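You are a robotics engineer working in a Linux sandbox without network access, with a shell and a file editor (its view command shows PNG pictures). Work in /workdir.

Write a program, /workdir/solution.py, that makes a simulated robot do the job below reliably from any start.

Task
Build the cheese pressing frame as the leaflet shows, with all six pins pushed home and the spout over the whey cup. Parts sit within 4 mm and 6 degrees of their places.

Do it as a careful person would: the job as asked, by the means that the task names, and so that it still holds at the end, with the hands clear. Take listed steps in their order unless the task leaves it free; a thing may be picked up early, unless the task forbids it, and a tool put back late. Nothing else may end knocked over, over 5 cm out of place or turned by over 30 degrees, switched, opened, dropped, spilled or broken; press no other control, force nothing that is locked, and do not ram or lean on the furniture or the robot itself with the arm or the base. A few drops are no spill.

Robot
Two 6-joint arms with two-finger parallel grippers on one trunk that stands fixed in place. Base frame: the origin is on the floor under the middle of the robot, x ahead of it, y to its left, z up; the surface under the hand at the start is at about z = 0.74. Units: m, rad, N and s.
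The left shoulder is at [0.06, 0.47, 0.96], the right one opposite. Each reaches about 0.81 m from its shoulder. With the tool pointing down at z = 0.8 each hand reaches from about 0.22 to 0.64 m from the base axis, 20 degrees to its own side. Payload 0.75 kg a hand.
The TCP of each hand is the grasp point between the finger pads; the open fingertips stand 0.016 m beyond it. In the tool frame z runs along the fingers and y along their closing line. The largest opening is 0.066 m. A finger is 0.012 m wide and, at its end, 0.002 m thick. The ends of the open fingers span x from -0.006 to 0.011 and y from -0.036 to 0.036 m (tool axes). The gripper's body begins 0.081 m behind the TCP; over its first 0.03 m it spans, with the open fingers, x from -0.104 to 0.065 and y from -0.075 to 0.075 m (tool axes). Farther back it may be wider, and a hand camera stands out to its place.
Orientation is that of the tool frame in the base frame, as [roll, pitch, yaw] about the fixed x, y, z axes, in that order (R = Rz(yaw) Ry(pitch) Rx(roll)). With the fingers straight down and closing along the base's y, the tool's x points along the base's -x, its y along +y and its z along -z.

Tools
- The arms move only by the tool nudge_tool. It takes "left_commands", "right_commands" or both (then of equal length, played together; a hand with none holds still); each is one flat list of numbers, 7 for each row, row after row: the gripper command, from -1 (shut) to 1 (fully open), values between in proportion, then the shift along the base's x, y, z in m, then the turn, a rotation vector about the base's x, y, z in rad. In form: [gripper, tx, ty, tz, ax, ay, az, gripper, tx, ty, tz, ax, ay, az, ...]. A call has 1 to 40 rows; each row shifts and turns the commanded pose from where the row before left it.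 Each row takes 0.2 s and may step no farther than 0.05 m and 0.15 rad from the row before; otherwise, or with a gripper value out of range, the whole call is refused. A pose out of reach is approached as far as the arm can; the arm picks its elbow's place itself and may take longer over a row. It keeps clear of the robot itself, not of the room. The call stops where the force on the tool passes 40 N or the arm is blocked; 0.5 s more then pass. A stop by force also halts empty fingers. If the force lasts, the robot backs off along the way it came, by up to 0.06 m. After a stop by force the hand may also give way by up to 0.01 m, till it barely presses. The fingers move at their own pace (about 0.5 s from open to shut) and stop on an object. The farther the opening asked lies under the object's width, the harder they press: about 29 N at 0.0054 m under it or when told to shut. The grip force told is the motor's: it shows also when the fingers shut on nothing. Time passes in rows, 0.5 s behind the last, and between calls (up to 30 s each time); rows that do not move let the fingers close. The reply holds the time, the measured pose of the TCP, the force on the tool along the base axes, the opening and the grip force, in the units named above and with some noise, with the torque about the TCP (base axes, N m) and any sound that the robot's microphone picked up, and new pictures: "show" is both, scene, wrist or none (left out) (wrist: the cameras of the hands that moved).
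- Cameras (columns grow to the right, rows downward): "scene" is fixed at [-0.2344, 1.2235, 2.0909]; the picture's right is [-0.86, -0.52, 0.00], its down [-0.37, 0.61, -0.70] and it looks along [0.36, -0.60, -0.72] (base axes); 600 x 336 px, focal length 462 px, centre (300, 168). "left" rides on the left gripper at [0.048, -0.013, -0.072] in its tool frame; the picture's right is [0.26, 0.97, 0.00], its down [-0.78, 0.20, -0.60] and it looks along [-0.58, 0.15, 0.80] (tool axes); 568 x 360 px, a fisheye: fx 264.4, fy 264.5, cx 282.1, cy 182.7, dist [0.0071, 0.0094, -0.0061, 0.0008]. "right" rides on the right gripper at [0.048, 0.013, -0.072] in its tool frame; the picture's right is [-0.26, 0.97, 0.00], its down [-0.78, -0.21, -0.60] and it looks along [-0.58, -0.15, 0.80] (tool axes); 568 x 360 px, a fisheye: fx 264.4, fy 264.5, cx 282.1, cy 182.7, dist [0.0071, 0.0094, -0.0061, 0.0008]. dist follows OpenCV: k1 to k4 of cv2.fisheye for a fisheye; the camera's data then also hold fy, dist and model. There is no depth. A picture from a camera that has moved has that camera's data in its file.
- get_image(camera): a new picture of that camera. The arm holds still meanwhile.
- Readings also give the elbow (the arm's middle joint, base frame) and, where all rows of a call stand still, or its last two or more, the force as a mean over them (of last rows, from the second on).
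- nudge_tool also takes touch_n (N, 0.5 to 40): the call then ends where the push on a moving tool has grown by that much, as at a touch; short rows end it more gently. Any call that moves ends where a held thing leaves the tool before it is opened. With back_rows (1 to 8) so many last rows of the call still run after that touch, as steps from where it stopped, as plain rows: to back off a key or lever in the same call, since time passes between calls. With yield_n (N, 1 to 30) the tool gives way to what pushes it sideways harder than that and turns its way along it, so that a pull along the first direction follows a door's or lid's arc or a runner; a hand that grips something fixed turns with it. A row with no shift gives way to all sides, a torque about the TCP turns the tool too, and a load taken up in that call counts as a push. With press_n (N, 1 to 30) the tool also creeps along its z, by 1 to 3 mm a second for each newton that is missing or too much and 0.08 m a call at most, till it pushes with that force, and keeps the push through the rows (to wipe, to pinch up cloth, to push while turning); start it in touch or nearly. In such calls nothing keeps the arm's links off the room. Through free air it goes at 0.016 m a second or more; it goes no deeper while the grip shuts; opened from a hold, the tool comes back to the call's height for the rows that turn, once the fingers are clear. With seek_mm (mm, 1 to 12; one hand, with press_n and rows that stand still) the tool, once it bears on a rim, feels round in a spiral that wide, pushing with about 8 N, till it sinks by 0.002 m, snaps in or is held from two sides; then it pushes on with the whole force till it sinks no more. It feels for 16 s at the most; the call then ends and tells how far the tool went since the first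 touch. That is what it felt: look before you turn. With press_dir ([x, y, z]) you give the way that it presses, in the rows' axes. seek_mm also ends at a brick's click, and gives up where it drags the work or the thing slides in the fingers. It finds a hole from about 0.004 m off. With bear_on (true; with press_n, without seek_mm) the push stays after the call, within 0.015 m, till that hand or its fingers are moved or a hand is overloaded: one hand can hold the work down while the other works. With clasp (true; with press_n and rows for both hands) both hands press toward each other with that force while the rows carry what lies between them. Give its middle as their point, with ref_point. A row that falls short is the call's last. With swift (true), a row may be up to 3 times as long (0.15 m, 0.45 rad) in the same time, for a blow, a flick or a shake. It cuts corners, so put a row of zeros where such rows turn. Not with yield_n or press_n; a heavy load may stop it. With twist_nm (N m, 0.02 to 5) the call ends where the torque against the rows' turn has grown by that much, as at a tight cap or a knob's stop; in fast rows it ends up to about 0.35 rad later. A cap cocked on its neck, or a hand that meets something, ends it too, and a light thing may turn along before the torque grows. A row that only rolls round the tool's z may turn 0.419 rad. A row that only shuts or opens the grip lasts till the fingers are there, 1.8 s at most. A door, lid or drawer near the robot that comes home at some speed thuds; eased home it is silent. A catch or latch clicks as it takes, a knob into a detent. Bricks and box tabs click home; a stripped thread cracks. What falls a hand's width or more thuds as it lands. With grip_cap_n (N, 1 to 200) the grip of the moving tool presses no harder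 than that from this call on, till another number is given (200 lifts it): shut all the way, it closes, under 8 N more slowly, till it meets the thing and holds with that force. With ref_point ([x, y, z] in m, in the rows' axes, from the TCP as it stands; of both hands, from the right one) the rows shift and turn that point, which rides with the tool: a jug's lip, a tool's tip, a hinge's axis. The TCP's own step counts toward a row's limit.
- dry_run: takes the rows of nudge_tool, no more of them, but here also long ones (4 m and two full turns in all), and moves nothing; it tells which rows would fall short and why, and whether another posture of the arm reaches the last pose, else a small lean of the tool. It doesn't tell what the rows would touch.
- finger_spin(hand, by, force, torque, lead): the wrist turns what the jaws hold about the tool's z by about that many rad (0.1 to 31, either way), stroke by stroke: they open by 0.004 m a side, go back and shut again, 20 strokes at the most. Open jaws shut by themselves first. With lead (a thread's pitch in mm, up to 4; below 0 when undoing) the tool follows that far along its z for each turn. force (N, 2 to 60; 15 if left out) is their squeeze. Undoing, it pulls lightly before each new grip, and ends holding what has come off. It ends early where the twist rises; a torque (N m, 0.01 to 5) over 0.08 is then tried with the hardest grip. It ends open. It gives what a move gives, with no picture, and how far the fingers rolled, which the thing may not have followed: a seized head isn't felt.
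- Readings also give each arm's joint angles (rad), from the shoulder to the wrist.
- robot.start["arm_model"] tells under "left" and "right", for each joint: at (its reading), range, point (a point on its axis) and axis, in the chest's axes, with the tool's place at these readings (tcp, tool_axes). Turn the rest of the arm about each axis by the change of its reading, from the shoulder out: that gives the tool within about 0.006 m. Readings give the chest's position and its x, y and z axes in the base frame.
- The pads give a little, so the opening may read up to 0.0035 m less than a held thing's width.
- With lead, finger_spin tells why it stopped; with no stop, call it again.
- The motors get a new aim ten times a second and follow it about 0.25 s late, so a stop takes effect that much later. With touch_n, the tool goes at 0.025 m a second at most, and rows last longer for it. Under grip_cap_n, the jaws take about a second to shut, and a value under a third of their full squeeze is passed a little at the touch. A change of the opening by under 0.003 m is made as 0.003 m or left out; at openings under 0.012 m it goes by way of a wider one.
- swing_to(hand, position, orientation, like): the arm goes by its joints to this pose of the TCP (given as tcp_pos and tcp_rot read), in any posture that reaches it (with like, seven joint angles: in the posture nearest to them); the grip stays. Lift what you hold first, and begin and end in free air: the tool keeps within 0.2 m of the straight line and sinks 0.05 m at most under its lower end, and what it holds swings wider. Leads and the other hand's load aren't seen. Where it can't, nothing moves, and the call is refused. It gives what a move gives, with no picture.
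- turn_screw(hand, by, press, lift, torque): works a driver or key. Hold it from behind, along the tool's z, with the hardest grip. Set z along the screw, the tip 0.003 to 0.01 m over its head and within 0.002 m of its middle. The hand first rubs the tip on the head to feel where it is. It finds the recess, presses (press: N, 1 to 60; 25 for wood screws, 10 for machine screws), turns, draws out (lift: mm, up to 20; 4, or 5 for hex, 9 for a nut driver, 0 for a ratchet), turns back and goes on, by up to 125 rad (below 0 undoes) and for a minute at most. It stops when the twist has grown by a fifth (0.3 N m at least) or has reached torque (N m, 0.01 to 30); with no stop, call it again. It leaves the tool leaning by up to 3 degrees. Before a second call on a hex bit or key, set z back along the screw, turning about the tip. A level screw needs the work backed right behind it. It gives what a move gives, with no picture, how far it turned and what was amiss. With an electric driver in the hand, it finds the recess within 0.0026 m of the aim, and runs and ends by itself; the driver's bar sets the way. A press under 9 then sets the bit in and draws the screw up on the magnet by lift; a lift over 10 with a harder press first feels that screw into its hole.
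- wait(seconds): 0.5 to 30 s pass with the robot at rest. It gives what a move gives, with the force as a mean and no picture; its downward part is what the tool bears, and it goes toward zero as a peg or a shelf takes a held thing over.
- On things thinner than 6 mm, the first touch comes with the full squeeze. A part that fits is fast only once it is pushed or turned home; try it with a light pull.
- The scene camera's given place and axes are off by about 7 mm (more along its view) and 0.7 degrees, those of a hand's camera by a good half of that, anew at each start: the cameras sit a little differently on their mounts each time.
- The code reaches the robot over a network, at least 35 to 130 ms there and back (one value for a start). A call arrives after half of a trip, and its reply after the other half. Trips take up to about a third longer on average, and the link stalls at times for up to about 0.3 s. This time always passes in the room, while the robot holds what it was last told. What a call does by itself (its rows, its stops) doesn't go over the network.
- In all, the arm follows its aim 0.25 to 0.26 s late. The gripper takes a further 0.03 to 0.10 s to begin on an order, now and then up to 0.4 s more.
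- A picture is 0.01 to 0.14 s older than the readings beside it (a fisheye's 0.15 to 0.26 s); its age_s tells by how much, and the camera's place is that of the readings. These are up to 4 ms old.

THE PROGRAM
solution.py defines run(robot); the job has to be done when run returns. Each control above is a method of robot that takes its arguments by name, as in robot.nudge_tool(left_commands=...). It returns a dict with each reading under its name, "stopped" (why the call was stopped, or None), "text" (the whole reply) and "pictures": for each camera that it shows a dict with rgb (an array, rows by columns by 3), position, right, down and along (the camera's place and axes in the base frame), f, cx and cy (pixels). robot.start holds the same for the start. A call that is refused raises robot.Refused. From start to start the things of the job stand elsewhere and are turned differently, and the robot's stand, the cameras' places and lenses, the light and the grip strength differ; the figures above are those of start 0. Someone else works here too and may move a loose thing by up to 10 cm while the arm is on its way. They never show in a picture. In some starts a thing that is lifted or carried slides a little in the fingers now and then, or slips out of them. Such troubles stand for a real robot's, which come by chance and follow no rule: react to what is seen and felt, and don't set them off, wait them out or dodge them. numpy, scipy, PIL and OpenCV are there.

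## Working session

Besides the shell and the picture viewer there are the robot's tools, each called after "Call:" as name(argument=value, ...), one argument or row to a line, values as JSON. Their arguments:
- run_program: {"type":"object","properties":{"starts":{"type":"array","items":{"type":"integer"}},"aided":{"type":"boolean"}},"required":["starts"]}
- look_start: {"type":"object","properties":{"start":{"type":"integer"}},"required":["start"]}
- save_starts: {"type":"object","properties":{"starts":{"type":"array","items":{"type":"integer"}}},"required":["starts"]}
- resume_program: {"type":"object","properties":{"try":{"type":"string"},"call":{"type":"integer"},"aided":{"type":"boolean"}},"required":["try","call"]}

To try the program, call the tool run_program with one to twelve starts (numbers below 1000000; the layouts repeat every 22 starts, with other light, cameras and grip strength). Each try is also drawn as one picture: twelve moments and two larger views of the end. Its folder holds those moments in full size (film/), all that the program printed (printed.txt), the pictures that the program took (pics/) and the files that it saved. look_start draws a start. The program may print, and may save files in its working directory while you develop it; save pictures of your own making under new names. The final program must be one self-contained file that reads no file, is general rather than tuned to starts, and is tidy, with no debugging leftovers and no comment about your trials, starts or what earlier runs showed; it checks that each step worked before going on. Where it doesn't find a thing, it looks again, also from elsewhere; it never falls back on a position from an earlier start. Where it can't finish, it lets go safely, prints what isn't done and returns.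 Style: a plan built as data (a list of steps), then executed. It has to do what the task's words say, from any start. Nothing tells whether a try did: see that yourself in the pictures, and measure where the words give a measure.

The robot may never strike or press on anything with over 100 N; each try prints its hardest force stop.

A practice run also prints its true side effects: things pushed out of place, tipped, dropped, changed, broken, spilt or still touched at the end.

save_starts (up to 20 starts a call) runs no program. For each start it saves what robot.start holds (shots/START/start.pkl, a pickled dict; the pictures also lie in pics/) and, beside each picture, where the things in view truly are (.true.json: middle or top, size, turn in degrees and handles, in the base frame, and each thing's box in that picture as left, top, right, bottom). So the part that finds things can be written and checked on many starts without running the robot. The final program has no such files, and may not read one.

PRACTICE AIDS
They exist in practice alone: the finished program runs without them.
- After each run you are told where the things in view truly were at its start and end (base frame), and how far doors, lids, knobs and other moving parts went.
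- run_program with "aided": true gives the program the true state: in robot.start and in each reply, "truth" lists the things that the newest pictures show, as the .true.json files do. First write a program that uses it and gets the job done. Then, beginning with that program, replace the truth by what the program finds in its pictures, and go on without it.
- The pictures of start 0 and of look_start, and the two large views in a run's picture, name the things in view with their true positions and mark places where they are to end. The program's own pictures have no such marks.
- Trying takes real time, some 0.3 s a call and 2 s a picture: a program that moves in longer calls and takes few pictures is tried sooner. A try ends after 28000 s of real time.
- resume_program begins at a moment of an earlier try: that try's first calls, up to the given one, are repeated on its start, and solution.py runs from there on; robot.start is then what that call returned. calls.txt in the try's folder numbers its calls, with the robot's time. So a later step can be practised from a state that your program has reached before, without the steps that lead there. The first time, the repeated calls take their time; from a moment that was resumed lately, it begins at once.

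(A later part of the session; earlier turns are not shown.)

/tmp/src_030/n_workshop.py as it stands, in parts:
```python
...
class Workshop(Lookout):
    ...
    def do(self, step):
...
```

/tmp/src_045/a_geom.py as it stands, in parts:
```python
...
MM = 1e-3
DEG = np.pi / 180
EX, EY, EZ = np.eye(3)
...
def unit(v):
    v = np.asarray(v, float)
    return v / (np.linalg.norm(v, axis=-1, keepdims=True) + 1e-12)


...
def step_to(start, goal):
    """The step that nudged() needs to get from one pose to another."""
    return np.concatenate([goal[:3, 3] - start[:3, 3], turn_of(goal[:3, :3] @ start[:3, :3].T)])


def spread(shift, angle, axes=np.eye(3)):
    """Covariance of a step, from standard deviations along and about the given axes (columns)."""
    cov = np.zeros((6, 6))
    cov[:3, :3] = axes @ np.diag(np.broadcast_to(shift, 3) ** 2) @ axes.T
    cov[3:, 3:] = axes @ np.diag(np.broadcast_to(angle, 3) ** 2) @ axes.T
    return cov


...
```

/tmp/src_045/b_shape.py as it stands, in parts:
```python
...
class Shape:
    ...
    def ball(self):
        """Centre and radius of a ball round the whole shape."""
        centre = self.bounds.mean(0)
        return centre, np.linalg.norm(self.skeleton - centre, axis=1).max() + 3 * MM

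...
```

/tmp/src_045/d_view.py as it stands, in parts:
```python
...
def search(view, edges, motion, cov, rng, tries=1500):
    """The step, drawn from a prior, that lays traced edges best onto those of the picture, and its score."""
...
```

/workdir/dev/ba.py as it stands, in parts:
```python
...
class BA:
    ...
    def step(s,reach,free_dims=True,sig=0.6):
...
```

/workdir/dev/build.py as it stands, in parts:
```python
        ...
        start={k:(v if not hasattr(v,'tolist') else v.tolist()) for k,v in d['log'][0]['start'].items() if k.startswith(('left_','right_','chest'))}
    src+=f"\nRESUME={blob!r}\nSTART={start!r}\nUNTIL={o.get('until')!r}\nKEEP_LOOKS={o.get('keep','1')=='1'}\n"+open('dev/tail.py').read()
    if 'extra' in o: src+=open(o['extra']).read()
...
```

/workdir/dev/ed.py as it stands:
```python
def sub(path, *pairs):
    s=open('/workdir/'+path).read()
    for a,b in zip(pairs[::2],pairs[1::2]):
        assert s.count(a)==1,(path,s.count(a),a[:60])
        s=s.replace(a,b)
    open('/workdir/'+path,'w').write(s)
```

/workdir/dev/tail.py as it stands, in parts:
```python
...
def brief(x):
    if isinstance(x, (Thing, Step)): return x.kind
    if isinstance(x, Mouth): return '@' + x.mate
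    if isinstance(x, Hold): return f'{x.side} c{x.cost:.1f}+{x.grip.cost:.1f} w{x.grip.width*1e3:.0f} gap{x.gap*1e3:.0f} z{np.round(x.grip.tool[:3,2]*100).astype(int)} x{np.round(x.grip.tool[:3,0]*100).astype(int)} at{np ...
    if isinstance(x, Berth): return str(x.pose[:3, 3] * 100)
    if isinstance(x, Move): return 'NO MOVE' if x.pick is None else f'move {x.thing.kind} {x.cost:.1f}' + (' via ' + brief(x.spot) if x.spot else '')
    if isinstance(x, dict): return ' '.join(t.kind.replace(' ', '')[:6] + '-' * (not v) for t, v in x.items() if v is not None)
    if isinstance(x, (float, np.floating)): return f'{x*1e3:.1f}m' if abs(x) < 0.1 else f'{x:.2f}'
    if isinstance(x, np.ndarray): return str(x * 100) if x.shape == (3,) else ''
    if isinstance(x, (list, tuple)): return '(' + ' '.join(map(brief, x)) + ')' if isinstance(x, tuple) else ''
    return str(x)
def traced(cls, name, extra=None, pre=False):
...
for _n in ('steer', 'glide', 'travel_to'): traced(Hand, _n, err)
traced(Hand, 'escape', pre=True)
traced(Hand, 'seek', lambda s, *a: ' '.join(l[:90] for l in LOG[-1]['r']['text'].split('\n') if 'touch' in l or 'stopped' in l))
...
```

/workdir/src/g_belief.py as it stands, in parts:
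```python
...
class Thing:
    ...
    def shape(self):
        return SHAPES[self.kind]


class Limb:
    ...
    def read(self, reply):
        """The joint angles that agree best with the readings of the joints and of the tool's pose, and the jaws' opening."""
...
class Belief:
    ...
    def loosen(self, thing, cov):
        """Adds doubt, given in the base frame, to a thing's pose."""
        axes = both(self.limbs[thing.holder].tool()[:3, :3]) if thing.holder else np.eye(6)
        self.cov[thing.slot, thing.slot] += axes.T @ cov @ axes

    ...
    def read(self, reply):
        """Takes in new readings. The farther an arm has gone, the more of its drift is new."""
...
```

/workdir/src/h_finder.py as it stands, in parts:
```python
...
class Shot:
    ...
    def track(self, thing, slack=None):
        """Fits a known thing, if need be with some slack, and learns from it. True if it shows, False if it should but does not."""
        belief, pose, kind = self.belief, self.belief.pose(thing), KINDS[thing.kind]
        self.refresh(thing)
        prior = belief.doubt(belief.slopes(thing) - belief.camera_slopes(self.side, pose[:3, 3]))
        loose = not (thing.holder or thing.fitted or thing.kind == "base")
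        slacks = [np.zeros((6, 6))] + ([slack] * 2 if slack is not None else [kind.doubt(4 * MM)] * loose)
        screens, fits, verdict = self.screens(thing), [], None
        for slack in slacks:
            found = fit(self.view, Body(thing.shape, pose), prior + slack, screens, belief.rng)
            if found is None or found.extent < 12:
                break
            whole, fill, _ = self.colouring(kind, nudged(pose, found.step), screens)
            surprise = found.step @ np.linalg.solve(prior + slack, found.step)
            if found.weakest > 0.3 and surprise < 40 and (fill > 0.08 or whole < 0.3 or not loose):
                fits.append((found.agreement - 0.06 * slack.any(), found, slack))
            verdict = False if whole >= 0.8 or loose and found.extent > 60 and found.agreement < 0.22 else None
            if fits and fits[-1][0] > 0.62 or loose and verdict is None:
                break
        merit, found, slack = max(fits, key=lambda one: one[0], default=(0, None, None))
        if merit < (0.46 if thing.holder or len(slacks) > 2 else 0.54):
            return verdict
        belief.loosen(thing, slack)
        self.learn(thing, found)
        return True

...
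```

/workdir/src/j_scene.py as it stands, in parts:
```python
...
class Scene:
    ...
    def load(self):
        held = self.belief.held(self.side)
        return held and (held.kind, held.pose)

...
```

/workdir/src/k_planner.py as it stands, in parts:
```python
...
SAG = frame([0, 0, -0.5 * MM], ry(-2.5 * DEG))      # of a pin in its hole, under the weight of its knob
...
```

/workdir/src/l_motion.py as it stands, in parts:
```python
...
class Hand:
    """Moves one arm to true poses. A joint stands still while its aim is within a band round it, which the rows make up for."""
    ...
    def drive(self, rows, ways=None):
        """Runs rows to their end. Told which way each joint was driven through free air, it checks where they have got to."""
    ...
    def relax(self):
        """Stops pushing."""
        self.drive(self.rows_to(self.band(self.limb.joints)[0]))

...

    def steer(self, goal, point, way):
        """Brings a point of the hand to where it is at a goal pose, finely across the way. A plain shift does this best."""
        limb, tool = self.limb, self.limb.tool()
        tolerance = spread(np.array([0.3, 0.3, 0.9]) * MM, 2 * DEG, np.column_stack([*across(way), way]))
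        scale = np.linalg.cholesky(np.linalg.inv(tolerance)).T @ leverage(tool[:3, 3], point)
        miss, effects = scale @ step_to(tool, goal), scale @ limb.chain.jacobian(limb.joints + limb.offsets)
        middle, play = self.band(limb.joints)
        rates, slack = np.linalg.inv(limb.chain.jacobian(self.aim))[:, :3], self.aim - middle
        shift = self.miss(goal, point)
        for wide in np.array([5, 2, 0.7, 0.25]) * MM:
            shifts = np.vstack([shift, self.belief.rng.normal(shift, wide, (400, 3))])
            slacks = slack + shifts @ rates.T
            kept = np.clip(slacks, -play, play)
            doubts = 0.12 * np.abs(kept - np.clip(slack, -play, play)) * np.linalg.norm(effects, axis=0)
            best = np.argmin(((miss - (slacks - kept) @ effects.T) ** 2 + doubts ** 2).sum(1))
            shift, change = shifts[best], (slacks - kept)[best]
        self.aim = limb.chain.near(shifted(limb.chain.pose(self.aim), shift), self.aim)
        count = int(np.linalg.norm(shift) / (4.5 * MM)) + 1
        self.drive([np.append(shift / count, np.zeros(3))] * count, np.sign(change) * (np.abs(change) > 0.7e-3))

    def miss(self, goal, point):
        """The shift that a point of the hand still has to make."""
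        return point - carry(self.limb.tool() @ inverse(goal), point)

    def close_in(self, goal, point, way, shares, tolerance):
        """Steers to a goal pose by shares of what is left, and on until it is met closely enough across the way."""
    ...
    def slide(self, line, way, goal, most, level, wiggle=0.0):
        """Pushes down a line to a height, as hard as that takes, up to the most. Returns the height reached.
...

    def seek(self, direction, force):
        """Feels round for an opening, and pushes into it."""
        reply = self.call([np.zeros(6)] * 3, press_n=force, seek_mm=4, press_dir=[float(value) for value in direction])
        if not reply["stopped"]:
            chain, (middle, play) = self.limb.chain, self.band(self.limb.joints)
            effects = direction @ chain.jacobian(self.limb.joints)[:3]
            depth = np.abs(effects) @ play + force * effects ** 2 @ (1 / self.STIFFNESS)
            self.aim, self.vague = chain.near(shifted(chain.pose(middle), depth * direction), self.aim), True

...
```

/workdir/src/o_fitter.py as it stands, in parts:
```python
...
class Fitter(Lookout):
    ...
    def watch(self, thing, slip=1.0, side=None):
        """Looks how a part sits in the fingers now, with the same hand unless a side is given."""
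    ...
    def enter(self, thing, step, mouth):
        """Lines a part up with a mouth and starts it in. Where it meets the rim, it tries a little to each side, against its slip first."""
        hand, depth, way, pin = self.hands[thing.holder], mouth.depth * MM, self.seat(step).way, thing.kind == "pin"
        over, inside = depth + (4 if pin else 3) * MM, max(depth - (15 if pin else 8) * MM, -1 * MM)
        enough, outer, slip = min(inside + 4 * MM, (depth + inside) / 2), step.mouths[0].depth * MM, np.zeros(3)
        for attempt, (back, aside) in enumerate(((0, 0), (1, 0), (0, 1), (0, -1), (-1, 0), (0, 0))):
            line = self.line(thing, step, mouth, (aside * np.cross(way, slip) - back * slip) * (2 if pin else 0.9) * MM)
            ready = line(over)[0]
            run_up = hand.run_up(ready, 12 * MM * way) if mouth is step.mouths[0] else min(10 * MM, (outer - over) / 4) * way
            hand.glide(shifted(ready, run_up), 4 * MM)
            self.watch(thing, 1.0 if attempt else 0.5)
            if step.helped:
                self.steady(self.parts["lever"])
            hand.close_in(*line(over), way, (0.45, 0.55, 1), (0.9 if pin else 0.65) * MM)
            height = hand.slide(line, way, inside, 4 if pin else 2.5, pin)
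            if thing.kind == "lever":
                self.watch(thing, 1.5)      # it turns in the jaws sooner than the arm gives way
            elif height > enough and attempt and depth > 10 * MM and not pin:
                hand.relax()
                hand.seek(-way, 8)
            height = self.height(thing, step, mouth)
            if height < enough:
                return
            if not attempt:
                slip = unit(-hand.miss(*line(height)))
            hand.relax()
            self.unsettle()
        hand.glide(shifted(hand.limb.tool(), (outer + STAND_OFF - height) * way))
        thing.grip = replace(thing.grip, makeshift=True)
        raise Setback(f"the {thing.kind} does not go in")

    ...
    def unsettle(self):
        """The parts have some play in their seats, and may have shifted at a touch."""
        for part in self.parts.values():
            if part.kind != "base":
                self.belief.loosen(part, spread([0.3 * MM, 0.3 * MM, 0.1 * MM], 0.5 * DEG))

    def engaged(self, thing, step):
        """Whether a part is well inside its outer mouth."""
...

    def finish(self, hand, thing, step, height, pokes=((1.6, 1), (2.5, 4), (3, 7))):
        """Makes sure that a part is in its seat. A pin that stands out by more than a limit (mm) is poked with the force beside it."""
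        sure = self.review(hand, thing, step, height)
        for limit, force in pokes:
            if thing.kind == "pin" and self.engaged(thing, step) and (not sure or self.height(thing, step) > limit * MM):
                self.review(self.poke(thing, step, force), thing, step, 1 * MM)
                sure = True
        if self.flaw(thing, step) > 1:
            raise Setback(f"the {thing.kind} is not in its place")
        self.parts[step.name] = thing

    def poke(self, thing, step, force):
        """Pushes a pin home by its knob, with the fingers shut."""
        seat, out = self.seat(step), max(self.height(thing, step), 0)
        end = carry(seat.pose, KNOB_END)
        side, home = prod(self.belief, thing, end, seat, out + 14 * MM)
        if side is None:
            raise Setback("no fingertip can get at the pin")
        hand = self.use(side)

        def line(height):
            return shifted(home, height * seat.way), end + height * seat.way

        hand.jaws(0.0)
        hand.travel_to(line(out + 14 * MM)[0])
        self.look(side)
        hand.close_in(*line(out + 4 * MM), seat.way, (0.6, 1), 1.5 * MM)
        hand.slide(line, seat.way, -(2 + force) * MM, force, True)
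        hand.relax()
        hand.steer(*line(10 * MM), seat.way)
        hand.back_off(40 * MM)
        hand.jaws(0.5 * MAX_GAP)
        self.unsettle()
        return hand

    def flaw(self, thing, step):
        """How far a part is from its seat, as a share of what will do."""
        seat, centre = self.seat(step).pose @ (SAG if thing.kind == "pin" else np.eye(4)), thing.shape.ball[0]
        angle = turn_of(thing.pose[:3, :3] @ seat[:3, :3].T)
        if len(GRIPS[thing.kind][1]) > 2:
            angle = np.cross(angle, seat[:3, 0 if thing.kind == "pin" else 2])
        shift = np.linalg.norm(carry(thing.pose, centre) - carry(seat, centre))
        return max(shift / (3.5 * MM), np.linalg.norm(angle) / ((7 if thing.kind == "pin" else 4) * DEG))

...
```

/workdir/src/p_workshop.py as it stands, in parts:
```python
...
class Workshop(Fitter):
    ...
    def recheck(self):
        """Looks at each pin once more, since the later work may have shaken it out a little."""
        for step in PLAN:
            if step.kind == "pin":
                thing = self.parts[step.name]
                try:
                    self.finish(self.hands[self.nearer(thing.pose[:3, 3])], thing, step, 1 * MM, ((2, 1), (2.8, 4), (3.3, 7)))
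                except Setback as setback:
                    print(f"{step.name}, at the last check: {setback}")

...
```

```bash
cd /workdir; ls runs | tail -8; cat dev/tr.sh; bash dev/tr.sh 049 683 835 | cut -c1-170 | head -190
```

```text
042_start46
043_start68
044_start68
045_start67
046_start89
047_start89
048_start89
049_start89
# tr.sh RUN [from] [to] : compact trace
awk -v a=${2:-0} -v b=${3:-99999} '$1>=a && $1<=b' /workdir/runs/$1*/trace.txt | grep -v -E "^[0-9]+ +(jaws [1-9]|bring $|fit $|enter $|poke $|/bring -> )" | sed -E 's/ -> None//; s/ +/ /g; s/\[ /[/g; s/ \]/]/g' | cut -c1-170
683 ==== STEP lever call 683
683 next_move lever -> move lever 4.5 via [45.8 49.2 74.] 
683 take lever left c0.0+1.3 w32 gap52 z[24 29 -93] x[60 71 37] at[-4 -155 18] MK
685 travel_to err[-1.6 0.4 -0.6 -0. -0.1 -0.3]
687 look l 2 dtool [-0.3 0.4 -0.8]
689 glide err[-0. -2.3 -0.8 0. 0.1 0.1]
690 look l 3 dtool [-0.3 -0.3 0.2]
691 glide err[1.9 -0.9 3. -0.2 -0.5 0.2]
692 steer err[-0.5 -0.6 -2.7 -0.4 -0.8 0.2]
693 steer err[-1.4 1.1 -1.3 -0.3 -0.5 0.2]
694 jaws 0.0m 30.8
695 glide err[-1.8 0.5 -0.8 -0.1 0.3 -0.2]
696 look l 3 held:True dtool [-0.3 0.2 -0.3] dheld [-1.2 -0.5 2.2 1.1 -2.3 0.3]
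696 put lever [45.8 49.2 74.]
698 travel_to err[0.9 -0.7 -1.6 -0.1 -0.1 0.1]
699 look l 1 held:True dtool [-0. 0. -0.] dheld [0.3 -0.2 -1. 0.3 0. 0.1]
700 glide err[1.3 0.9 1.1 0.2 -0.5 -0.]
701 push 0.7N err[-1.3 -0.8 0.4 -0.3 0.2 -0.4]
704 glide err[0.4 0.3 -1.8 -0.5 0.5 -0.3]
705 look l 1 dtool [0.1 0.1 0.1]
705 ==== STEP lever call 705
705 next_move lever -> move lever 1.6 
705 take lever left c0.0+1.3 w11 gap31 z[0 -77 -64] x[0 64 -77] at[0 43 19]
707 travel_to err[-1.3 0.9 0.9 0.1 -0.1 -0.1]
709 look l 1 dtool [-0. -0.8 0.4]
711 glide err[0.5 0.9 -0.8 -0. 0. 0.]
712 look l 1 dtool [0.1 0. -0.2]
713 glide err[-0.4 1.1 -0.5 -0. -0. 0.3]
714 steer err[0.7 -0.9 0.8 0. -0. 0.3]
715 steer err[0.2 -0.2 0.4 0.1 -0.1 0.3]
716 jaws 0.0m 9.6
717 glide err[-0.9 0. -1.7 0.1 0.5 -0.1]
718 look l 1 held:True dtool [-0. 0.1 -0.1] dheld [-0.1 -0.1 -0.8 0.3 0.3 0.2]
720 travel_to err[0.8 -1.7 -0.3 0.1 -0.1 -0.]
721 look l 10 held:True dtool [0. 1. -0.1] dheld [-0.1 0. 0. 0.3 -0. -0.4]
722 glide err[-2.3 1.1 1.3 -0. 0.2 -0.1]
723 look l 10 held:True dtool [-0.1 0.4 0.3] dheld [-0. 0. 0. 0. -0. -0.]
724 steer err[-0.2 -0.7 2.3 -0.5 -0.5 -0.1]
725 steer err[-1.2 -0.8 -0.6 -0.8 -0.8 -0.2]
726 steer err[1.6 0.3 -2.6 -1. -1.3 -0.1]
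727 steer err[-0.1 0.9 -2.8 -0.8 -0.7 -0.1]
728 steer err[0.2 -0.1 0.3 -0.9 -0.5 0.2]
729 push 0.4N err[0.8 0.9 6.4 -0.5 -0.7 0.2]
730 push 2.5N err[-0. 1.3 2.7 -0. -0.4 0.2]
730 slide 29.0m -> 34.9m 
731 look l 10 held:True dtool [0.6 -0.3 -0.2] dheld [-0. 0.1 -0. -0.1 -0.1 0.]
733 glide err[-0.8 0.8 6.5 -0.3 -0.9 0.1]
734 look l 10 held:True dtool [-0.3 0.5 -0.1] dheld [-0. 0. -0. -0.1 -0. -0.]
735 steer err[-1.2 -0.3 1. -0.2 -1.3 0.1]
736 steer err[-0.2 -1. 3.8 -0.7 -2.2 -0.3]
737 steer err[0.4 0.3 1.6 -1. -2.5 -0.3]
738 steer err[-0.2 0.7 -1.4 -0.9 -2.4 -0.3]
739 push 0.4N err[0.5 -2.8 1.3 -0.6 0. 0.3]
739 slide 29.0m -> 30.7m 
740 look l 9 held:True dtool [-0.2 0.5 -0.2] dheld [-3.8 -0.1 -2.1 0.2 -6.7 0.]
742 glide err[0.4 -1.2 -7.5 0.4 0.3 0.2]
743 look l 8 held:True dtool [-0.2 0.6 0.2] dheld [0.1 0.1 -0.3 -0.3 -0. 0.2]
744 steer err[-0.4 -0.9 2.9 0.4 0.1 0.1]
745 steer err[1.4 0.3 0.4 0.5 0. 0.1]
746 steer err[1.4 -0.8 2.4 0.5 0. 0.1]
747 steer err[0.1 -0.3 -1.1 0.7 0.5 0.1]
748 push 0.4N err[-1.7 -0.7 6.7 -0.7 -0.1 -0.1]
749 push 2.5N err[-0.5 0.1 -0.1 -0.3 0.3 0.2]
750 push 2.2N err[-1. 1. -0.8 0.1 0.5 -0.]
750 slide 29.0m -> 27.2m 
751 look l 9 held:True dtool [-0.4 0.3 -0.3] dheld [-5.1 -0.1 -3.3 0.4 -9.4 -0.2]
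752 glide !! Setback('the left arm cannot reach')
752 /enter !! Setback('the left arm cannot reach')
752 /fit !! Setback('the left arm cannot reach')
752 SETBACK the left arm cannot reach
753 jaws 0.0m 9.6
753 ==== STEP lever call 753
753 next_move lever -> move lever 3.2 via [53.1 39.2 74.] 
753 put lever [53.1 39.2 74.]
755 travel_to err[-2.9 -0. -1.3 0.1 -0. 0.2]
756 look l 1 held:True dtool [-0. 0. -0.] dheld [1.5 0.1 1.4 0. 2.8 -0.1]
757 travel_to err[0.4 0.3 -0.5 -0.1 0.2 -0.1]
758 look l 1 held:True dtool [0. -0. 0.] dheld [0. 0. -0. -0. 0. 0.]
759 glide err[-0.9 -0.7 -0.7 -0.1 -0.2 0.1]
760 push 0.7N err[2. 0.5 -0.2 0. 0. -0.1]
763 glide err[2.4 0.2 0.2 0.1 0. -0.1]
764 look l 1 dtool [-0.1 0. 0.4]
764 ==== STEP lever call 764
764 next_move lever -> move lever 1.6 
764 take lever left c0.0+1.3 w11 gap31 z[0 -77 -64] x[0 64 -77] at[0 43 19]
765 travel_to err[-0.4 1. -0.4 0. 0.1 0.2]
767 look l 8 dtool [-0. 0.7 -0.1]
769 glide err[0.1 -0.7 2.8 -0. -0.3 -0.1]
770 look l 4 dtool [0.2 -0.2 -0.1]
771 glide err[0.6 0.5 -1.6 0.1 0. -0.]
772 steer err[-0.3 -0.8 0.3 -0. 0.2 -0.2]
773 steer err[-0.6 0.6 -0.7 -0. 0.3 -0.1]
774 jaws 0.0m 9.6
775 glide err[0.5 -0. -1. -0.1 0.4 -0.1]
776 look l 2 held:True dtool [-0. -0. -0.3] dheld [-0.3 -0.1 -0.7 0.4 0.1 -0.]
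778 travel_to err[0.2 -0.5 -6.2 0.2 0.1 -0.]
779 look l 10 held:True dtool [-0.3 1. 0.1] dheld [0.2 0.1 0.1 0. 0.2 -0.1]
780 glide err[0.7 -0.8 0.8 -0.1 0.3 -0.2]
781 look l 10 held:True dtool [0.1 0.5 0.] dheld [0. 0. -0. -0. -0. 0.]
782 steer err[-0.5 0.9 0.8 -0.2 0.1 -0.1]
783 steer err[-0. -0.1 -0.1 -0.2 -0. 0.1]
784 steer err[-1. -0.5 -1.7 -0.5 -0.3 -0.1]
785 steer err[0. -0.6 1.4 -0.6 -0.6 -0.2]
786 push 0.4N err[0.8 -0.1 6.7 -0.5 -0.7 -0.1]
787 push 2.5N err[2. -0.3 2.1 -0.4 -0.7 0.1]
787 slide 29.0m -> 35.5m 
788 look l 10 held:True dtool [-0.5 0.1 -0.1] dheld [-0. 0. -0. -0. -0.1 -0.1]
790 glide err[-0.8 1.1 2.3 -0.2 -0.5 0.3]
791 look l 10 held:True dtool [0.3 0.4 0.1] dheld [-0.1 0. -0. 0. -0.1 -0.]
792 steer err[0.2 0.2 3.1 -0.2 -0.9 0.6]
793 steer err[0.5 -1.7 3.3 -0.6 -1.5 0.6]
794 steer err[-0.7 0.4 -0.2 -0.5 -1.5 0.4]
795 steer err[-0.5 0.2 -2.4 -0.7 -1.4 0.5]
796 push 0.4N err[-0.8 -1.9 2.2 -0.4 -0. 0.]
796 slide 29.0m -> 31.3m 
797 look l 9 held:True dtool [-0. 0.1 -0.3] dheld [-3.4 -0.1 -2.1 0.3 -6.1 -0.]
799 glide err[-1.3 -0.4 -6.1 0.4 0.6 0.4]
800 look l 8 held:True dtool [-0.4 0.5 -0.] dheld [0.1 0. -0.2 -0.1 -0. 0.1]
801 steer err[0.3 0.2 0. 0.5 0.6 -0.]
802 steer err[-0.1 -0.3 0.2 0.5 0.6 -0.]
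803 steer err[-0.1 -0.2 0.9 0.5 0.6 -0.1]
804 push 0.4N err[-0.3 1.3 -1.5 0.5 0.2 -0.3]
804 slide 29.0m -> 26.1m 
805 look l 9 held:True dtool [-0. 0.3 -0.1] dheld [0. 0. 0. -0.1 -0. 0.1]
806 glide err[-0.1 1.2 1.2 0.4 -0.1 -0.3]
807 look l 9 held:True dtool [0.2 0.1 -0.1] dheld [0. 0. 0. -0. 0. -0.]
808 steer err[0.1 0.3 -1.8 0.4 -0.1 -0.4]
809 steer err[0.2 0.5 0.2 0.1 -0.1 -0.4]
810 steer err[0.9 0.6 1. 0.1 -0.2 -0.4]
811 steer err[0.1 -0.2 1.4 0. -0.2 -0.5]
812 push 0.4N err[0.9 -2.9 6.5 -1.2 -0.1 0.3]
813 push 2.5N err[-0.2 -1.7 2. -0.8 0.3 0.4]
813 slide 9.3m -> 15.3m 
814 look l 8 held:True dtool [-0.1 0.1 0.6] dheld [0.8 0.1 0. -0.2 1.5 0.]
816 glide err[0. 0.5 2. -0. -0.1 0.1]
817 look l 8 held:True dtool [0. 0.1 0.2] dheld [-0.1 0. -0.1 -0.1 -0.1 0.1]
818 steer err[0.3 -0.6 -2.8 -0.3 -0.4 -0.2]
819 steer err[-0.3 -0.4 -1.4 -0.2 -0.4 -0.2]
820 steer err[-0.2 0.4 1.2 -0.4 -0.5 -0.1]
821 steer err[0.4 0.3 0.1 -0.4 -0.6 0.1]
822 push 0.4N err[-0.6 -1.5 0. -0.3 0.3 0.2]
822 slide 9.3m -> 9.2m 
823 look l 9 held:True dtool [-0.2 0.3 -0.4] dheld [-1.3 0.1 -0.9 -0.2 -2.5 -0.]
824 push 1.5N err[0.9 -2.4 3.3 -0.5 -0.2 0.2]
825 push 2.8N err[0.2 1.6 2. -0.2 -0.2 0.3]
826 push 5.5N err[0.5 1.9 -1.7 -0.3 0.1 0.1]
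827 push 4.6N err[1.1 1.5 0.1 -0.3 -0.1 0.2]
827 slide -1.0m -> -1.3m 
830 glide err[0.7 -0.8 2.2 -0.2 -0.1 0.3]
833 look l 14 dtool [-0.5 1. 1.]
833 review -> True off[0.5 -1.5 0.3] rot[-0.5 -0.4 0.7] h-0.1
833 ==== STEP pivot pin call 833
833 next_move pin -> move pin 2.1 via [33.7 -2.6 74.8] 
833 take pin right c0.0+0.4 w22 gap42 z[0 0 -100] x[0 100 0] at[-11 -3 20] MK
```

```bash
cd /workdir; bash dev/tr.sh 049 1179 1300 | cut -c1-150 | head -120; echo; bash dev/tr.sh 046 0 700 | grep -E "review|slide|poke|STEP" | cut -c1-130 | head -70
```

```text
1179 look r 15 dtool [-0.2 0.2 0.9]
1179 review -> True off[0.1 0.1 -3.1] rot[0.1 -0.1 -0.] h-3.1
1179 ==== RECHECK
1182 look r 7 dtool [0.1 0.2 -0.4]
1182 review -> True off[-2. 0.1 0.1] rot[0. -2.4 0.1] h2.0
1183 jaws 0.0m 0.0
1186 travel_to err[-0.3 0.8 1.7 0.2 0. -0.5]
1187 look r 7 dtool [0. 0. 0.5]
1188 steer err[1.1 -1.3 -0.8 -0.2 0.2 -0.1]
1189 steer err[-0.3 1.2 -1.1 -0.2 0.1 0.2]
1190 steer err[0.8 1.7 0.4 -0.3 0.2 0.2]
1191 push 1.0N err[-1.6 -1. -1.7 -0.2 0.3 0.1]
1192 push 1.0N err[-1.6 -0.9 -1.6 -0.2 0.3 0.1]
1192 slide -3.0m -> 0.7m 
1194 steer err[1.6 -0.3 1.3 -0.3 0.5 0.3]
1195 glide err[-0.3 0.4 0.2 0.1 -0. -0.1]
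1196 /poke -> <<run_path>.Hand object at 0x7fd3727f5450> 
1199 look r 7 dtool [-0.8 0. -0.]
1199 review -> True off[-0.2 -0.1 -0.1] rot[0. -2.3 -0.] h0.2
1202 look l 15 dtool [0.2 1.2 -0.9]
1202 review -> True off[-2.7 -0.3 0.2] rot[-0. -1.4 1.1] h2.7
1203 jaws 0.0m 0.0
1205 travel_to err[2.2 1.3 -0.2 0.1 -0. -0.2]
1206 look l 7 dtool [0. 0.4 0.2]
1207 steer err[-0.7 -1.7 0.5 0.1 -0.1 -0.4]
1208 steer err[-0.2 0.6 -1. 0.3 -0.2 -0.3]
1209 push 1.0N err[-6.4 -6.8 -1.2 -0.1 0.2 -1.2]
1210 push 1.0N err[-2.3 -3.2 0.3 -0.2 0.2 -0.6]
1210 slide -3.0m -> 4.4m 
1212 steer err[1.2 -1.2 3.3 0.2 0.4 -0.6]
1213 glide err[-0.6 1. -1. -0. 0. 0.2]
1214 /poke -> <<run_path>.Hand object at 0x7fd37270a660> 
1217 look l 14 dtool [0. 0.8 -0.9]
1217 review -> True off[-2.6 -0.2 0.1] rot[0. -1.4 1.] h2.6
1221 look r 19 dtool [-1.4 0.7 0.5]
1221 review -> True off[-1.2 -0.1 -0.2] rot[0. -2.3 0.6] h1.3
1225 look l 16 -pin dtool [0.2 1.2 -0.6]
1225 review -> True off[-0.9 0. -0.1] rot[0.1 -3.3 -0.9] h0.9
1227 look l 17 dtool [-0.1 0.7 -0.5]
1227 review -> True off[-1.7 -0.3 0.2] rot[0. -1.4 0.9] h1.7
1229 look l 17 dtool [-0.5 1.5 0.9]
1229 review -> True off[-1.3 0.4 -0.4] rot[-0. -3.7 -1.2] h1.4

93 ==== STEP short post call 93
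115 slide 28.0m -> 26.4m 
117 slide -1.0m -> 0.8m 
121 review -> True off[-0.2 0.1 2.] rot[0. -0.1 0.] h2.0
121 ==== STEP tall post call 121
144 ==== STEP tall post call 144
169 slide 28.0m -> 25.1m 
171 slide -1.0m -> 0.1m 
175 review -> True off[0.2 0.7 2.7] rot[-0.5 -0. 0.6] h2.7
175 ==== STEP right socket pin call 175
198 slide 25.0m -> 23.2m 
201 slide 0.5m -> 1.4m 
205 review -> True off[-0.5 0.1 0.4] rot[0. -2.5 -0.1] h0.5
205 ==== STEP left socket pin call 205
231 slide 25.0m -> 25.1m 
235 slide 0.5m -> 2.1m 
239 review -> True off[-1.5 0.1 0.5] rot[0. -2.2 -0.2] h1.5
239 ==== STEP cup call 239
264 slide -1.0m -> 1.2m 
268 review -> True off[-1.3 0.1 2.6] rot[-0.2 -0.3 0.] h2.6
268 ==== STEP dish call 268
285 ==== STEP dish call 285
309 ==== STEP dish call 309
334 slide -1.0m -> 1.0m 
340 review -> True off[-0.4 0.8 1.6] rot[-0.1 -0.2 -1.3] h1.7
340 ==== STEP mould call 340
361 ==== STEP mould call 361
387 slide -1.0m -> -1.5m 
391 review -> True off[-0.2 -0.5 -0.7] rot[0.1 -0. 0.] h-0.7
391 ==== STEP follower call 391
415 slide 10.0m -> 6.9m 
416 slide -1.0m -> 0.7m 
420 review -> True off[-0.4 -0.3 2.] rot[-0.3 -0.4 -0.] h2.0
420 ==== STEP guide bar call 420
443 slide 71.8m -> 70.2m 
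444 slide 60.0m -> 57.2m 
451 slide 32.0m -> 32.2m 
453 slide -1.0m -> -0.2m 
457 review -> True off[-0. -0.7 -1.] rot[-0.6 -0.2 0.1] h-1.0
457 ==== STEP right bar pin call 457
482 slide 25.0m -> 24.3m 
485 slide 0.5m -> 0.2m 
489 review -> True off[-1.9 0. 0.3] rot[0. -2.4 0.3] h2.0
497 slide -3.0m -> -3.5m 
501 /poke -> <<run_path>.Hand object at 0x7f2796d95450> 
502 review -> True off[-1.8 0. 0.1] rot[0. -2.8 -0.4] h1.9
502 ==== STEP left bar pin call 502
524 ==== STEP left bar pin call 524
551 slide 25.0m -> 25.1m 
554 slide 0.5m -> 0.6m 
558 review -> True off[-3. -0.1 0.2] rot[-0. -2.7 0.5] h3.1
565 slide -3.0m -> -1.7m 
569 /poke -> <<run_path>.Hand object at 0x7f2796cca270> 
570 review -> True off[-2.8 -0.2 -0.] rot[-0. -3. 0.6] h2.8
579 slide -9.0m -> -2.5m 
583 /poke -> <<run_path>.Hand object at 0x7f2796cca270> 
584 review -> True off[-4.1 -0.3 -0.3] rot[0. -3.3 0.2] h4.1
591 slide -3.0m -> -1.4m 
595 /poke -> <<run_path>.Hand object at 0x7f2796cca270> 
596 review -> True off[-3.6 -0.2 0.] rot[-0. -3.2 0.7] h3.6
596 ==== STEP left bar pin call 596
608 slide 0.5m -> 0.4m 
612 review -> True off[-3.3 -0.2 0.] rot[-0.1 -3.1 1.2] h3.4
619 slide -3.0m -> -1.5m 
623 /poke -> <<run_path>.Hand object at 0x7f2796cca270> 
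624 review -> True off[-3.5 0. -0.2] rot[-0. -3. 0.2] h3.6
635 slide -9.0m -> -4.6m 
639 /poke -> <<run_path>.Hand object at 0x7f2796cca270> 
640 review -> True off[-3.1 -0.1 -0.1] rot[0.1 -2.5 -2.2] h3.1
647 slide -3.0m -> -0.9m 
```

```bash
cd /workdir; python - <<'E'
import pickle,collections,numpy as np
for r in ('046_start89','049_start89'):
    L=pickle.load(open(f'runs/{r}/log.pkl','rb'))['log']
    t=collections.defaultdict(list)
    rows=[]
    for e in L:
        if 'rt' in e:
            t[e['kind']].append(e['rt'])
            if e['kind']=='nudge_tool':
                k=e['kw']; n=len(k.get('left_commands',k.get('right_commands')))//7; rows.append((n,e['rt']))
    print(r,{k:(len(v),round(sum(v))) for k,v in t.items()}, 'rows',sum(n for n,_ in rows))
    A=np.array(rows); print(np.polyfit(A[:,0],A[:,1],1))
    print(open(f'runs/{r}/printed.txt').read()[-400:])
E
```

```text
046_start89 {'nudge_tool': (669, 1450), 'get_image': (194, 135)} rows 5609
[0.14471266 0.95353844]
 pics 194 real 1722 s, in calls 1584 s; shortpost@93 tallpost@121 tallpost@144 rightsock@175 leftsocke@205 cup@239 dish@268 dish@285 dish@309 mould@340 mould@361 follower@391 guidebar@420 rightbarp@457 leftbarpi@502 leftbarpi@524 leftbarpi@596 plunger@652 lever@683 lever@706 lever@722 lever@732 pivotpin@772 pivotpin@793 pivotpin@802 pivotpin@811 pivotpin@820 pivotpin@828 pivotpin@836 pivotpin@844

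049_start89 {'nudge_tool': (421, 946), 'get_image': (126, 88)} rows 3224
[0.13402314 1.2212346 ]
he large weight is not in its place
large weight: the large weight is not in its place
calls 1230 pics 126 real 1101 s, in calls 1034 s; lever@683 lever@705 lever@753 lever@764 pivotpin@833 pivotpin@857 pivotpin@876 plungerpi@916 plungerpi@939 peg@974 largeweig@1010 largeweig@1015 largeweig@1022 largeweig@1029 largeweig@1065 largeweig@1086 largeweig@1106 middlingw@1121 smallweig@1151 recheck@1179
```

```bash
cd /workdir; grep -h -E "SETBACK" runs/0[2-4]*/trace.txt | sed -E 's/^[0-9]+ +//; s/[0-9]+\.[0-9]/N/' | sort | uniq -c | sort -rn | head -40; grep -E "jaws stand|left the|leaves" runs/0[2-4]*/trace.txt | cut -c1-160 | head
```

```text
     10 SETBACK the large weight is not in its place
      9 SETBACK the right arm was held up
      8 SETBACK the left arm has no free route
      3 SETBACK the large weight is not where it was
      2 SETBACK there is no way to bring the pin
      2 SETBACK there is no way to bring the lever
      2 SETBACK the pin is not where it was
      2 SETBACK the lever cannot be placed as it is held
      2 SETBACK the left arm cannot reach
      1 SETBACK the tall post cannot be placed as it is held
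      1 SETBACK the short post is not where it was
      1 SETBACK the right arm was stopped: stopped in row 9 (right hand): the held thing left the tool; the commanded pose is now the measured one
      1 SETBACK the right arm has no free route
      1 SETBACK the pin is not in its place
      1 SETBACK the pin does not go in
      1 SETBACK the peg is not in its place
      1 SETBACK the lever is not in its place
      1 SETBACK the left arm was held up
      1 SETBACK the jaws have not caught the pin
runs/046_start89/trace.txt:284   travel_to  !! Setback('the right arm was stopped: stopped in row 9 (right hand): the held thing left the tool; the commanded po
runs/046_start89/trace.txt:284  /bring !! Setback('the right arm was stopped: stopped in row 9 (right hand): the held thing left the tool; the commanded pose is
runs/046_start89/trace.txt:284 /put !! Setback('the right arm was stopped: stopped in row 9 (right hand): the held thing left the tool; the commanded pose is no
runs/046_start89/trace.txt:284 SETBACK the right arm was stopped: stopped in row 9 (right hand): the held thing left the tool; the commanded pose is now the mea
```

```bash
cd /workdir; bash dev/tr.sh 046 268 312 | cut -c1-200; for r in runs/0[3-4]*/; do n=$(grep -c -E "^[0-9]+ +take " $r/trace.txt 2>/dev/null); echo -n "$(basename $r):$n "; done; echo; grep -h -E "dheld" runs/0[3-4]*/trace.txt | python -c "
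import sys,re,numpy as np
n=0
for l in sys.stdin:
    v=np.array([float(x) for x in re.search(r'dheld \[(.*)\]',l).group(1).split()]); n+=1
    if np.abs(v[:3]).max()>4 or np.abs(v[3:]).max()>6: print(l.strip()[:150])
print(n)"
```

```text
268 look l 8 dtool [-0.5 0.4 -0.3]
268 review -> True off[-1.3 0.1 2.6] rot[-0.2 -0.3 0.] h2.6
268 ==== STEP dish call 268
268 next_move dish -> move dish 4.0 via [64.5 -29.1 74.] 
268 take dish right c0.0+0.1 w4 gap24 z[32 -19 -93] x[80 -46 37] at[17 46 25] [65.2 -15.7 74.]
272 travel_to err[0.8 -1.3 0.5 0.1 -0.1 0.1]
274 look r 10 dtool [0.3 0. -0.4]
276 glide err[-0.6 -0.5 0.4 0.2 -0. 0.1]
277 look r 7 dtool [-0.3 0.3 -0.1]
278 glide err[0. 0.3 0.2 -0.1 0.1 -0.1]
279 steer err[-1.1 0.5 -1.3 -0.1 0.3 -0.1]
280 steer err[0.8 0.1 0.4 -0.1 0.1 -0.]
281 jaws 0.0m 2.4
282 glide err[-1. -0.1 -1.3 -0.1 0.4 0.1]
283 look r 6 held:True dtool [-0.7 -0.2 0.4] dheld [0.9 -0. -0. -0.6 0.1 0.4]
283 put dish [64.5 -29.1 74.]
284 travel_to !! Setback('the right arm was stopped: stopped in row 9 (right hand): the held thing left the tool; the commanded pose is now the measured one')
284 /bring !! Setback('the right arm was stopped: stopped in row 9 (right hand): the held thing left the tool; the commanded pose is now the measured one')
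284 /put !! Setback('the right arm was stopped: stopped in row 9 (right hand): the held thing left the tool; the commanded pose is now the measured one')
284 SETBACK the right arm was stopped: stopped in row 9 (right hand): the held thing left the tool; the commanded pose is now the measured one
285 jaws 0.0m 0.0
285 ==== STEP dish call 285
288 look r 13 NEW dish dtool [0.6 -0.7 0.]
288 next_move dish -> move dish 4.0 via [65.2 -29.2 74.] 
288 take dish right c0.0+0.1 w4 gap24 z[25 -43 -87] x[43 -75 50] at[37 32 24] [65.9 -13.7 74.]
289 travel_to err[-3.8 -1.8 -1.4 -0.1 0.3 -0.3]
290 look r 10 dtool [0.1 0.2 -0.6]
292 glide err[0.9 -1.3 0.5 0.2 0.2 -0.4]
293 look r 6 dtool [0. -0.2 0.5]
294 glide err[0.1 0.5 -1.5 -0.4 -0.2 0.3]
295 steer err[-0.3 0.5 0.9 -0.4 -0.2 0.3]
296 steer err[0.4 0.4 -0.6 -0.4 -0.2 0.3]
297 jaws 0.0m 1.6
298 glide err[-1.5 0.6 -1.5 0.3 0.3 0.1]
299 look r 4 held:True dtool [0.1 0.3 0.1] dheld [-1.4 -0.3 -0.7 -1. -0.3 3.]
299 put dish [65.2 -29.2 74.]
302 travel_to err[-1.4 0.4 -0.1 0.2 -0.3 0.]
303 look r 2 held:True dtool [-0.1 0.1 -0.1] dheld [-0.1 -0. 0.4 0.1 -0.1 0.2]
304 glide err[-1.2 -1.2 -1.7 -0.3 0.1 -0.]
305 push 0.7N err[1. 0.6 0.8 -0.2 0.1 0.4]
308 glide err[1.9 -0. 5.1 -0.2 -0.1 0.4]
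309 look r 4 dtool [0.4 0.6 -0.]
309 ==== STEP dish call 309
309 next_move dish -> move dish 2.3 
309 take dish right c0.0+1.2 w4 gap24 z[48 48 -73] x[-52 -52 -68] at[-39 29 27] [65.2 -29.2 74.1]
311 travel_to err[0. 0.8 0.3 0.1 -0.2 -0.]
030_start33:16 031_start33:21 032_start33: 033_start33: 034_start33:10 035_start33:1 036_start33:2 037_start44:16 038_start47:31 039_start48:4 041_start45:2 041_start46:0 042_start46:0 043_start68:1 044_start68:39 045_start67:6 046_start89:22 047_start89:1 048_start89:10 049_start89:18 
292   look r 5 held:True dtool [-0.2 -1.  -1.7] dheld [ 3.3  0.6  5.7 -0.6  4.9 -0.1]
375   look l 11 held:True dtool [0.3 0.4 0. ] dheld [-0.   0.   4.7  0.1 -0.2  0. ]
394   look l 10 held:True dtool [0.2 0.  0.1] dheld [-1.5 -0.1 -0.7  0.2 -8.9  0.1]
85  look l 1 held:True dtool [ 1.1  0.4 -1.3] dheld [ -0.1  -0.4  -3.9 -18.    0.2  -0.2]
121  look l 1 held:True dtool [-0.   0.1 -0.8] dheld [  0.9   0.7  -2.8 -12.8   0.1  -5.1]
227   look r 7 held:True dtool [0.4 0.1 0. ] dheld [ 1.1  0.7 -0.2  0.5  6.5 -1. ]
671  look r 3 held:True dtool [ 0.2  0.5 -0.3] dheld [-0.  -0.9  0.1  6.2  0.8 -0.8]
731  look r 11 held:True dtool [-0.2  0.  -0.2] dheld [-6.4  6.2  5.9 -1.8 -3.1  1.5]
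96  look l 1 held:True dtool [-0.1 -1.  -1.3] dheld [  1.6   0.7  -2.  -13.5   0.4  -5.3]
134  look l 1 held:True dtool [ 0.2 -0.2 -1.2] dheld [ 1.2  0.5 -2.6 -9.7  0.4 -4.2]
352  look r 2 held:True dtool [ 0.4 -0.1 -0.5] dheld [ 10.7  11.1   4.5 -19.9   8.1   2.8]
668   look l 16 held:True dtool [-0.2  0.4 -0.3] dheld [ 4.2 -0.8  4.1  0.5  3.3  0.1]
721  look l 10 held:True dtool [0.  0.5 0.2] dheld [  1.3   4.1  -5.2 -23.1   1.2  -9.9]
758  look r 12 held:True dtool [-0.   0.2  0.1] dheld [ -5.3   1.  -15.9  -0.6  -8.   -0.2]
721   look l 10 held:True dtool [-0.2  0.9 -0.1] dheld [-2.6  0.2  2.5 -0.5 -6.7  0.1]
752   look l 10 held:True dtool [-0.3  0.2  0.4] dheld [17.5 -0.1 -7.6  0.6 25.9 -0. ]
740   look l 9 held:True dtool [-0.2  0.5 -0.2] dheld [-3.8 -0.1 -2.1  0.2 -6.7  0. ]
751   look l 9 held:True dtool [-0.4  0.3 -0.3] dheld [-5.1 -0.1 -3.3  0.4 -9.4 -0.2]
797   look l 9 held:True dtool [-0.   0.1 -0.3] dheld [-3.4 -0.1 -2.1  0.3 -6.1 -0. ]
930 look r 3 held:True dtool [ 1.  -0.   0.5] dheld [-0.5  0.4  0.7  6.3 -2.4  0.6]
1137   look r 15 held:True dtool [-0.5  0.7  0.4] dheld [-3.  -0.   8.   0.1 -1.6  0.1]
448
```

```bash
cd /workdir; cp -r src /tmp/src_049; cat dev/ed.py; python - <<'E'
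import sys; sys.path.insert(0,'dev')
from ed import sub
sub('src/l_motion.py',
'''    def steer(self, goal, point, way):
        """Brings a point of the hand to where it is at a goal pose, finely across the way. A plain shift does this best."""''',
'''    def steer(self, goal, point, way, free=True):
        """Brings a point of the hand to where it is at a goal pose, finely across the way. A plain shift does this best."""''',
'''        self.drive([np.append(shift / count, np.zeros(3))] * count, np.sign(change) * (np.abs(change) > 0.7e-3))
''',
'''        self.drive([np.append(shift / count, np.zeros(3))] * count, np.sign(change) * (np.abs(change) > 0.7e-3) if free else None)
''',
'''    def seek(self, direction, force):''',
'''    def dip(self, line, way, goal):
        """Feels its way down a line to a height, and stops at the first sign of being held up."""
        height = stage = -self.miss(*line(0)) @ way
        while height > goal and height < stage + 3.5 * MM:
            stage -= 2.5 * MM
            self.steer(*line(stage), way, False)
            height = -self.miss(*line(0)) @ way

    def seek(self, direction, force):''')
sub('src/o_fitter.py',
'''        hand, depth, way, pin = self.hands[thing.holder], mouth.depth * MM, self.seat(step).way, thing.kind == "pin"
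        over, inside = depth + (4 if pin else 3) * MM, max(depth - (15 if pin else 8) * MM, -1 * MM)
        enough, outer, slip = min(inside + 4 * MM, (depth + inside) / 2), step.mouths[0].depth * MM, np.zeros(3)
        for attempt, (back, aside) in enumerate(((0, 0), (1, 0), (0, 1), (0, -1), (-1, 0), (0, 0))):
            line = self.line(thing, step, mouth, (aside * np.cross(way, slip) - back * slip) * (2 if pin else 0.9) * MM)
''',
'''        hand, depth, way, gripped = self.hands[thing.holder], mouth.depth * MM, self.seat(step).way, thing.pose
        pin, lever = thing.kind == "pin", thing.kind == "lever"
        over, inside = depth + (4 if pin else 3) * MM, max(depth - (15 if pin else 8) * MM, -1 * MM)
        enough, outer, slip = min(inside + 4 * MM, (depth + inside) / 2), step.mouths[0].depth * MM, np.zeros(3)
        for attempt, (back, aside) in enumerate(((0, 0), (1, 0), (0, 1), (0, -1), (-1, 0), (0, 0)) * (1 + lever)):
            line = self.line(thing, step, mouth, (aside * np.cross(way, slip) - back * slip) * (2 if pin else 0.5 if lever else 0.9) * MM)
''',
'''            height = hand.slide(line, way, inside, 4 if pin else 2.5, pin)
            if thing.kind == "lever":
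                self.watch(thing, 1.5)      # it turns in the jaws sooner than the arm gives way
            elif height > enough and attempt and depth > 10 * MM and not pin:
                hand.relax()
                hand.seek(-way, 8)
            height = self.height(thing, step, mouth)
            if height < enough:
                return
            if not attempt:
                slip = unit(-hand.miss(*line(height)))
            hand.relax()
            self.unsettle()
''',
'''            if lever:       # it would turn in the jaws at a firm push
                hand.dip(line, way, enough - 1.5 * MM)
                self.watch(thing)
            elif hand.slide(line, way, inside, 4 if pin else 2.5, pin) > enough and attempt and depth > 10 * MM and not pin:
                hand.relax()
                hand.seek(-way, 8)
            height = self.height(thing, step, mouth)
            if height < enough:
                return
            if not attempt:
                slip = unit(-hand.miss(*line(height)) * (EX if lever else 1))
            hand.relax()
            self.unsettle()
            if abs(step_to(gripped, thing.pose)[4]) > 12 * DEG:
                break
''',
'''        for part in self.parts.values():
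            if part.kind != "base":
                self.belief.loosen(part, spread([0.3 * MM, 0.3 * MM, 0.1 * MM], 0.5 * DEG))
''',
'''        for part in self.parts.values():
            if part.kind != "base":
                sinking = 1.5 * MM if part.kind == "peg" or "weight" in part.kind else 0.1 * MM
                self.belief.loosen(part, spread([0.3 * MM, 0.3 * MM, sinking], 0.5 * DEG))
''',
'''    def finish(self, hand, thing, step, height, pokes=((1.6, 1), (2.5, 4), (3, 7))):''',
'''    def finish(self, hand, thing, step, height, pokes=((1.2, 3), (2.2, 5), (3, 8))):''',
'''        hand.close_in(*line(out + 4 * MM), seat.way, (0.6, 1), 1.5 * MM)
        hand.slide(line, seat.way, -(2 + force) * MM, force, True)
''',
'''        hand.close_in(*line(out + 4 * MM), seat.way, (0.6, 1), 1.5 * MM)
        for push in np.linspace(1, force, 4):
            out = max(min(out, -hand.miss(*line(0)) @ seat.way) - 1 * MM, -4 * MM)
            hand.push(line(out)[0], -push * seat.way)
''',
'''        """How far a part is from its seat, as a share of what will do."""
        seat, centre = self.seat(step).pose @ (SAG if thing.kind == "pin" else np.eye(4)), thing.shape.ball[0]
''',
'''        """How far a part is from its seat, as a share of what will do. If it seems too deep, its mate lies lower than was thought."""
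        deep = np.clip(self.height(thing, step), -5 * MM, 0) * (len(step.mouths) == 1)
        seat, centre = self.seat(step, deep).pose @ (SAG if thing.kind == "pin" else np.eye(4)), thing.shape.ball[0]
''')
sub('src/h_finder.py','''(fill > 0.08 or whole < 0.3 or not loose)''','''(fill > 0.08 or whole < 0.3 or found.agreement > 0.78 or not loose)''')
sub('src/p_workshop.py','''((2, 1), (2.8, 4), (3.3, 7))''','''((2, 4), (2.5, 7), (3.3, 10))''')
E
grep -n "def seat_of" -A18 src/m_plan.py | head -30
```

```text
def sub(path, *pairs):
    s=open('/workdir/'+path).read()
    for a,b in zip(pairs[::2],pairs[1::2]):
        assert s.count(a)==1,(path,s.count(a),a[:60])
        s=s.replace(a,b)
    open('/workdir/'+path,'w').write(s)
71:def seat_of(step, poses, mates=(), height=0.0, anchor=None):
72-    """The berth of a step's part, given the poses of the parts before it by name.
73-
74-    With a height it is that far out of its seat, and with an anchor exactly in line with that mouth.
75-    """
76-    rotation = poses[step.mouths[0].mate if len(step.mouths) == 1 else "base"][:3, :3]
77-    way, ends = np.array(step.way, float), []
78-    for mouth in step.mouths:
79-        inside = mouth.depth * MM - height
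80-        ends.append(carry(poses[mouth.mate], np.array(mouth.at) * MM - way * max(inside, 0)) + rotation @ way * max(-inside, 0))
81-    ends, tips = np.array(ends), np.array([mouth.tip for mouth in step.mouths]) * MM
82-    if (tips != tips[0]).any():
83-        rotation = turn(np.cross(unit(rotation @ (tips[1] - tips[0])), unit(ends[1] - ends[0]))) @ rotation
84-    origins = ends - tips @ rotation.T
85-    origin = origins[[anchor is None or mouth.tip == anchor.tip for mouth in step.mouths]].mean(0)
86-    return Berth(frame(origin, rotation), rotation @ way, step.mouths[0].depth * MM, mates)
```

```bash
cd /workdir; python - <<'E'
import sys; sys.path.insert(0,'dev')
from ed import sub
sub('src/o_fitter.py',
'''            out = max(min(out, -hand.miss(*line(0)) @ seat.way) - 1 * MM, -4 * MM)
            hand.push(line(out)[0], -push * seat.way)
''',
'''            hand.push(line(out - 1 * MM)[0], -push * seat.way)
            out = max(-hand.miss(*line(0)) @ seat.way, -3 * MM)
''')
sub('dev/tail.py',"traced(Hand, 'escape', pre=True)","traced(Hand, 'escape', pre=True); traced(Hand, 'dip', pre=True)",
"    if isinstance(x, (Thing, Step)): return x.kind","    if isinstance(x, Hand): return x.side\n    if isinstance(x, (Thing, Step)): return x.kind")
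E
python dev/build.py; python -c "import solution" && echo ok
```

```text
ok
```

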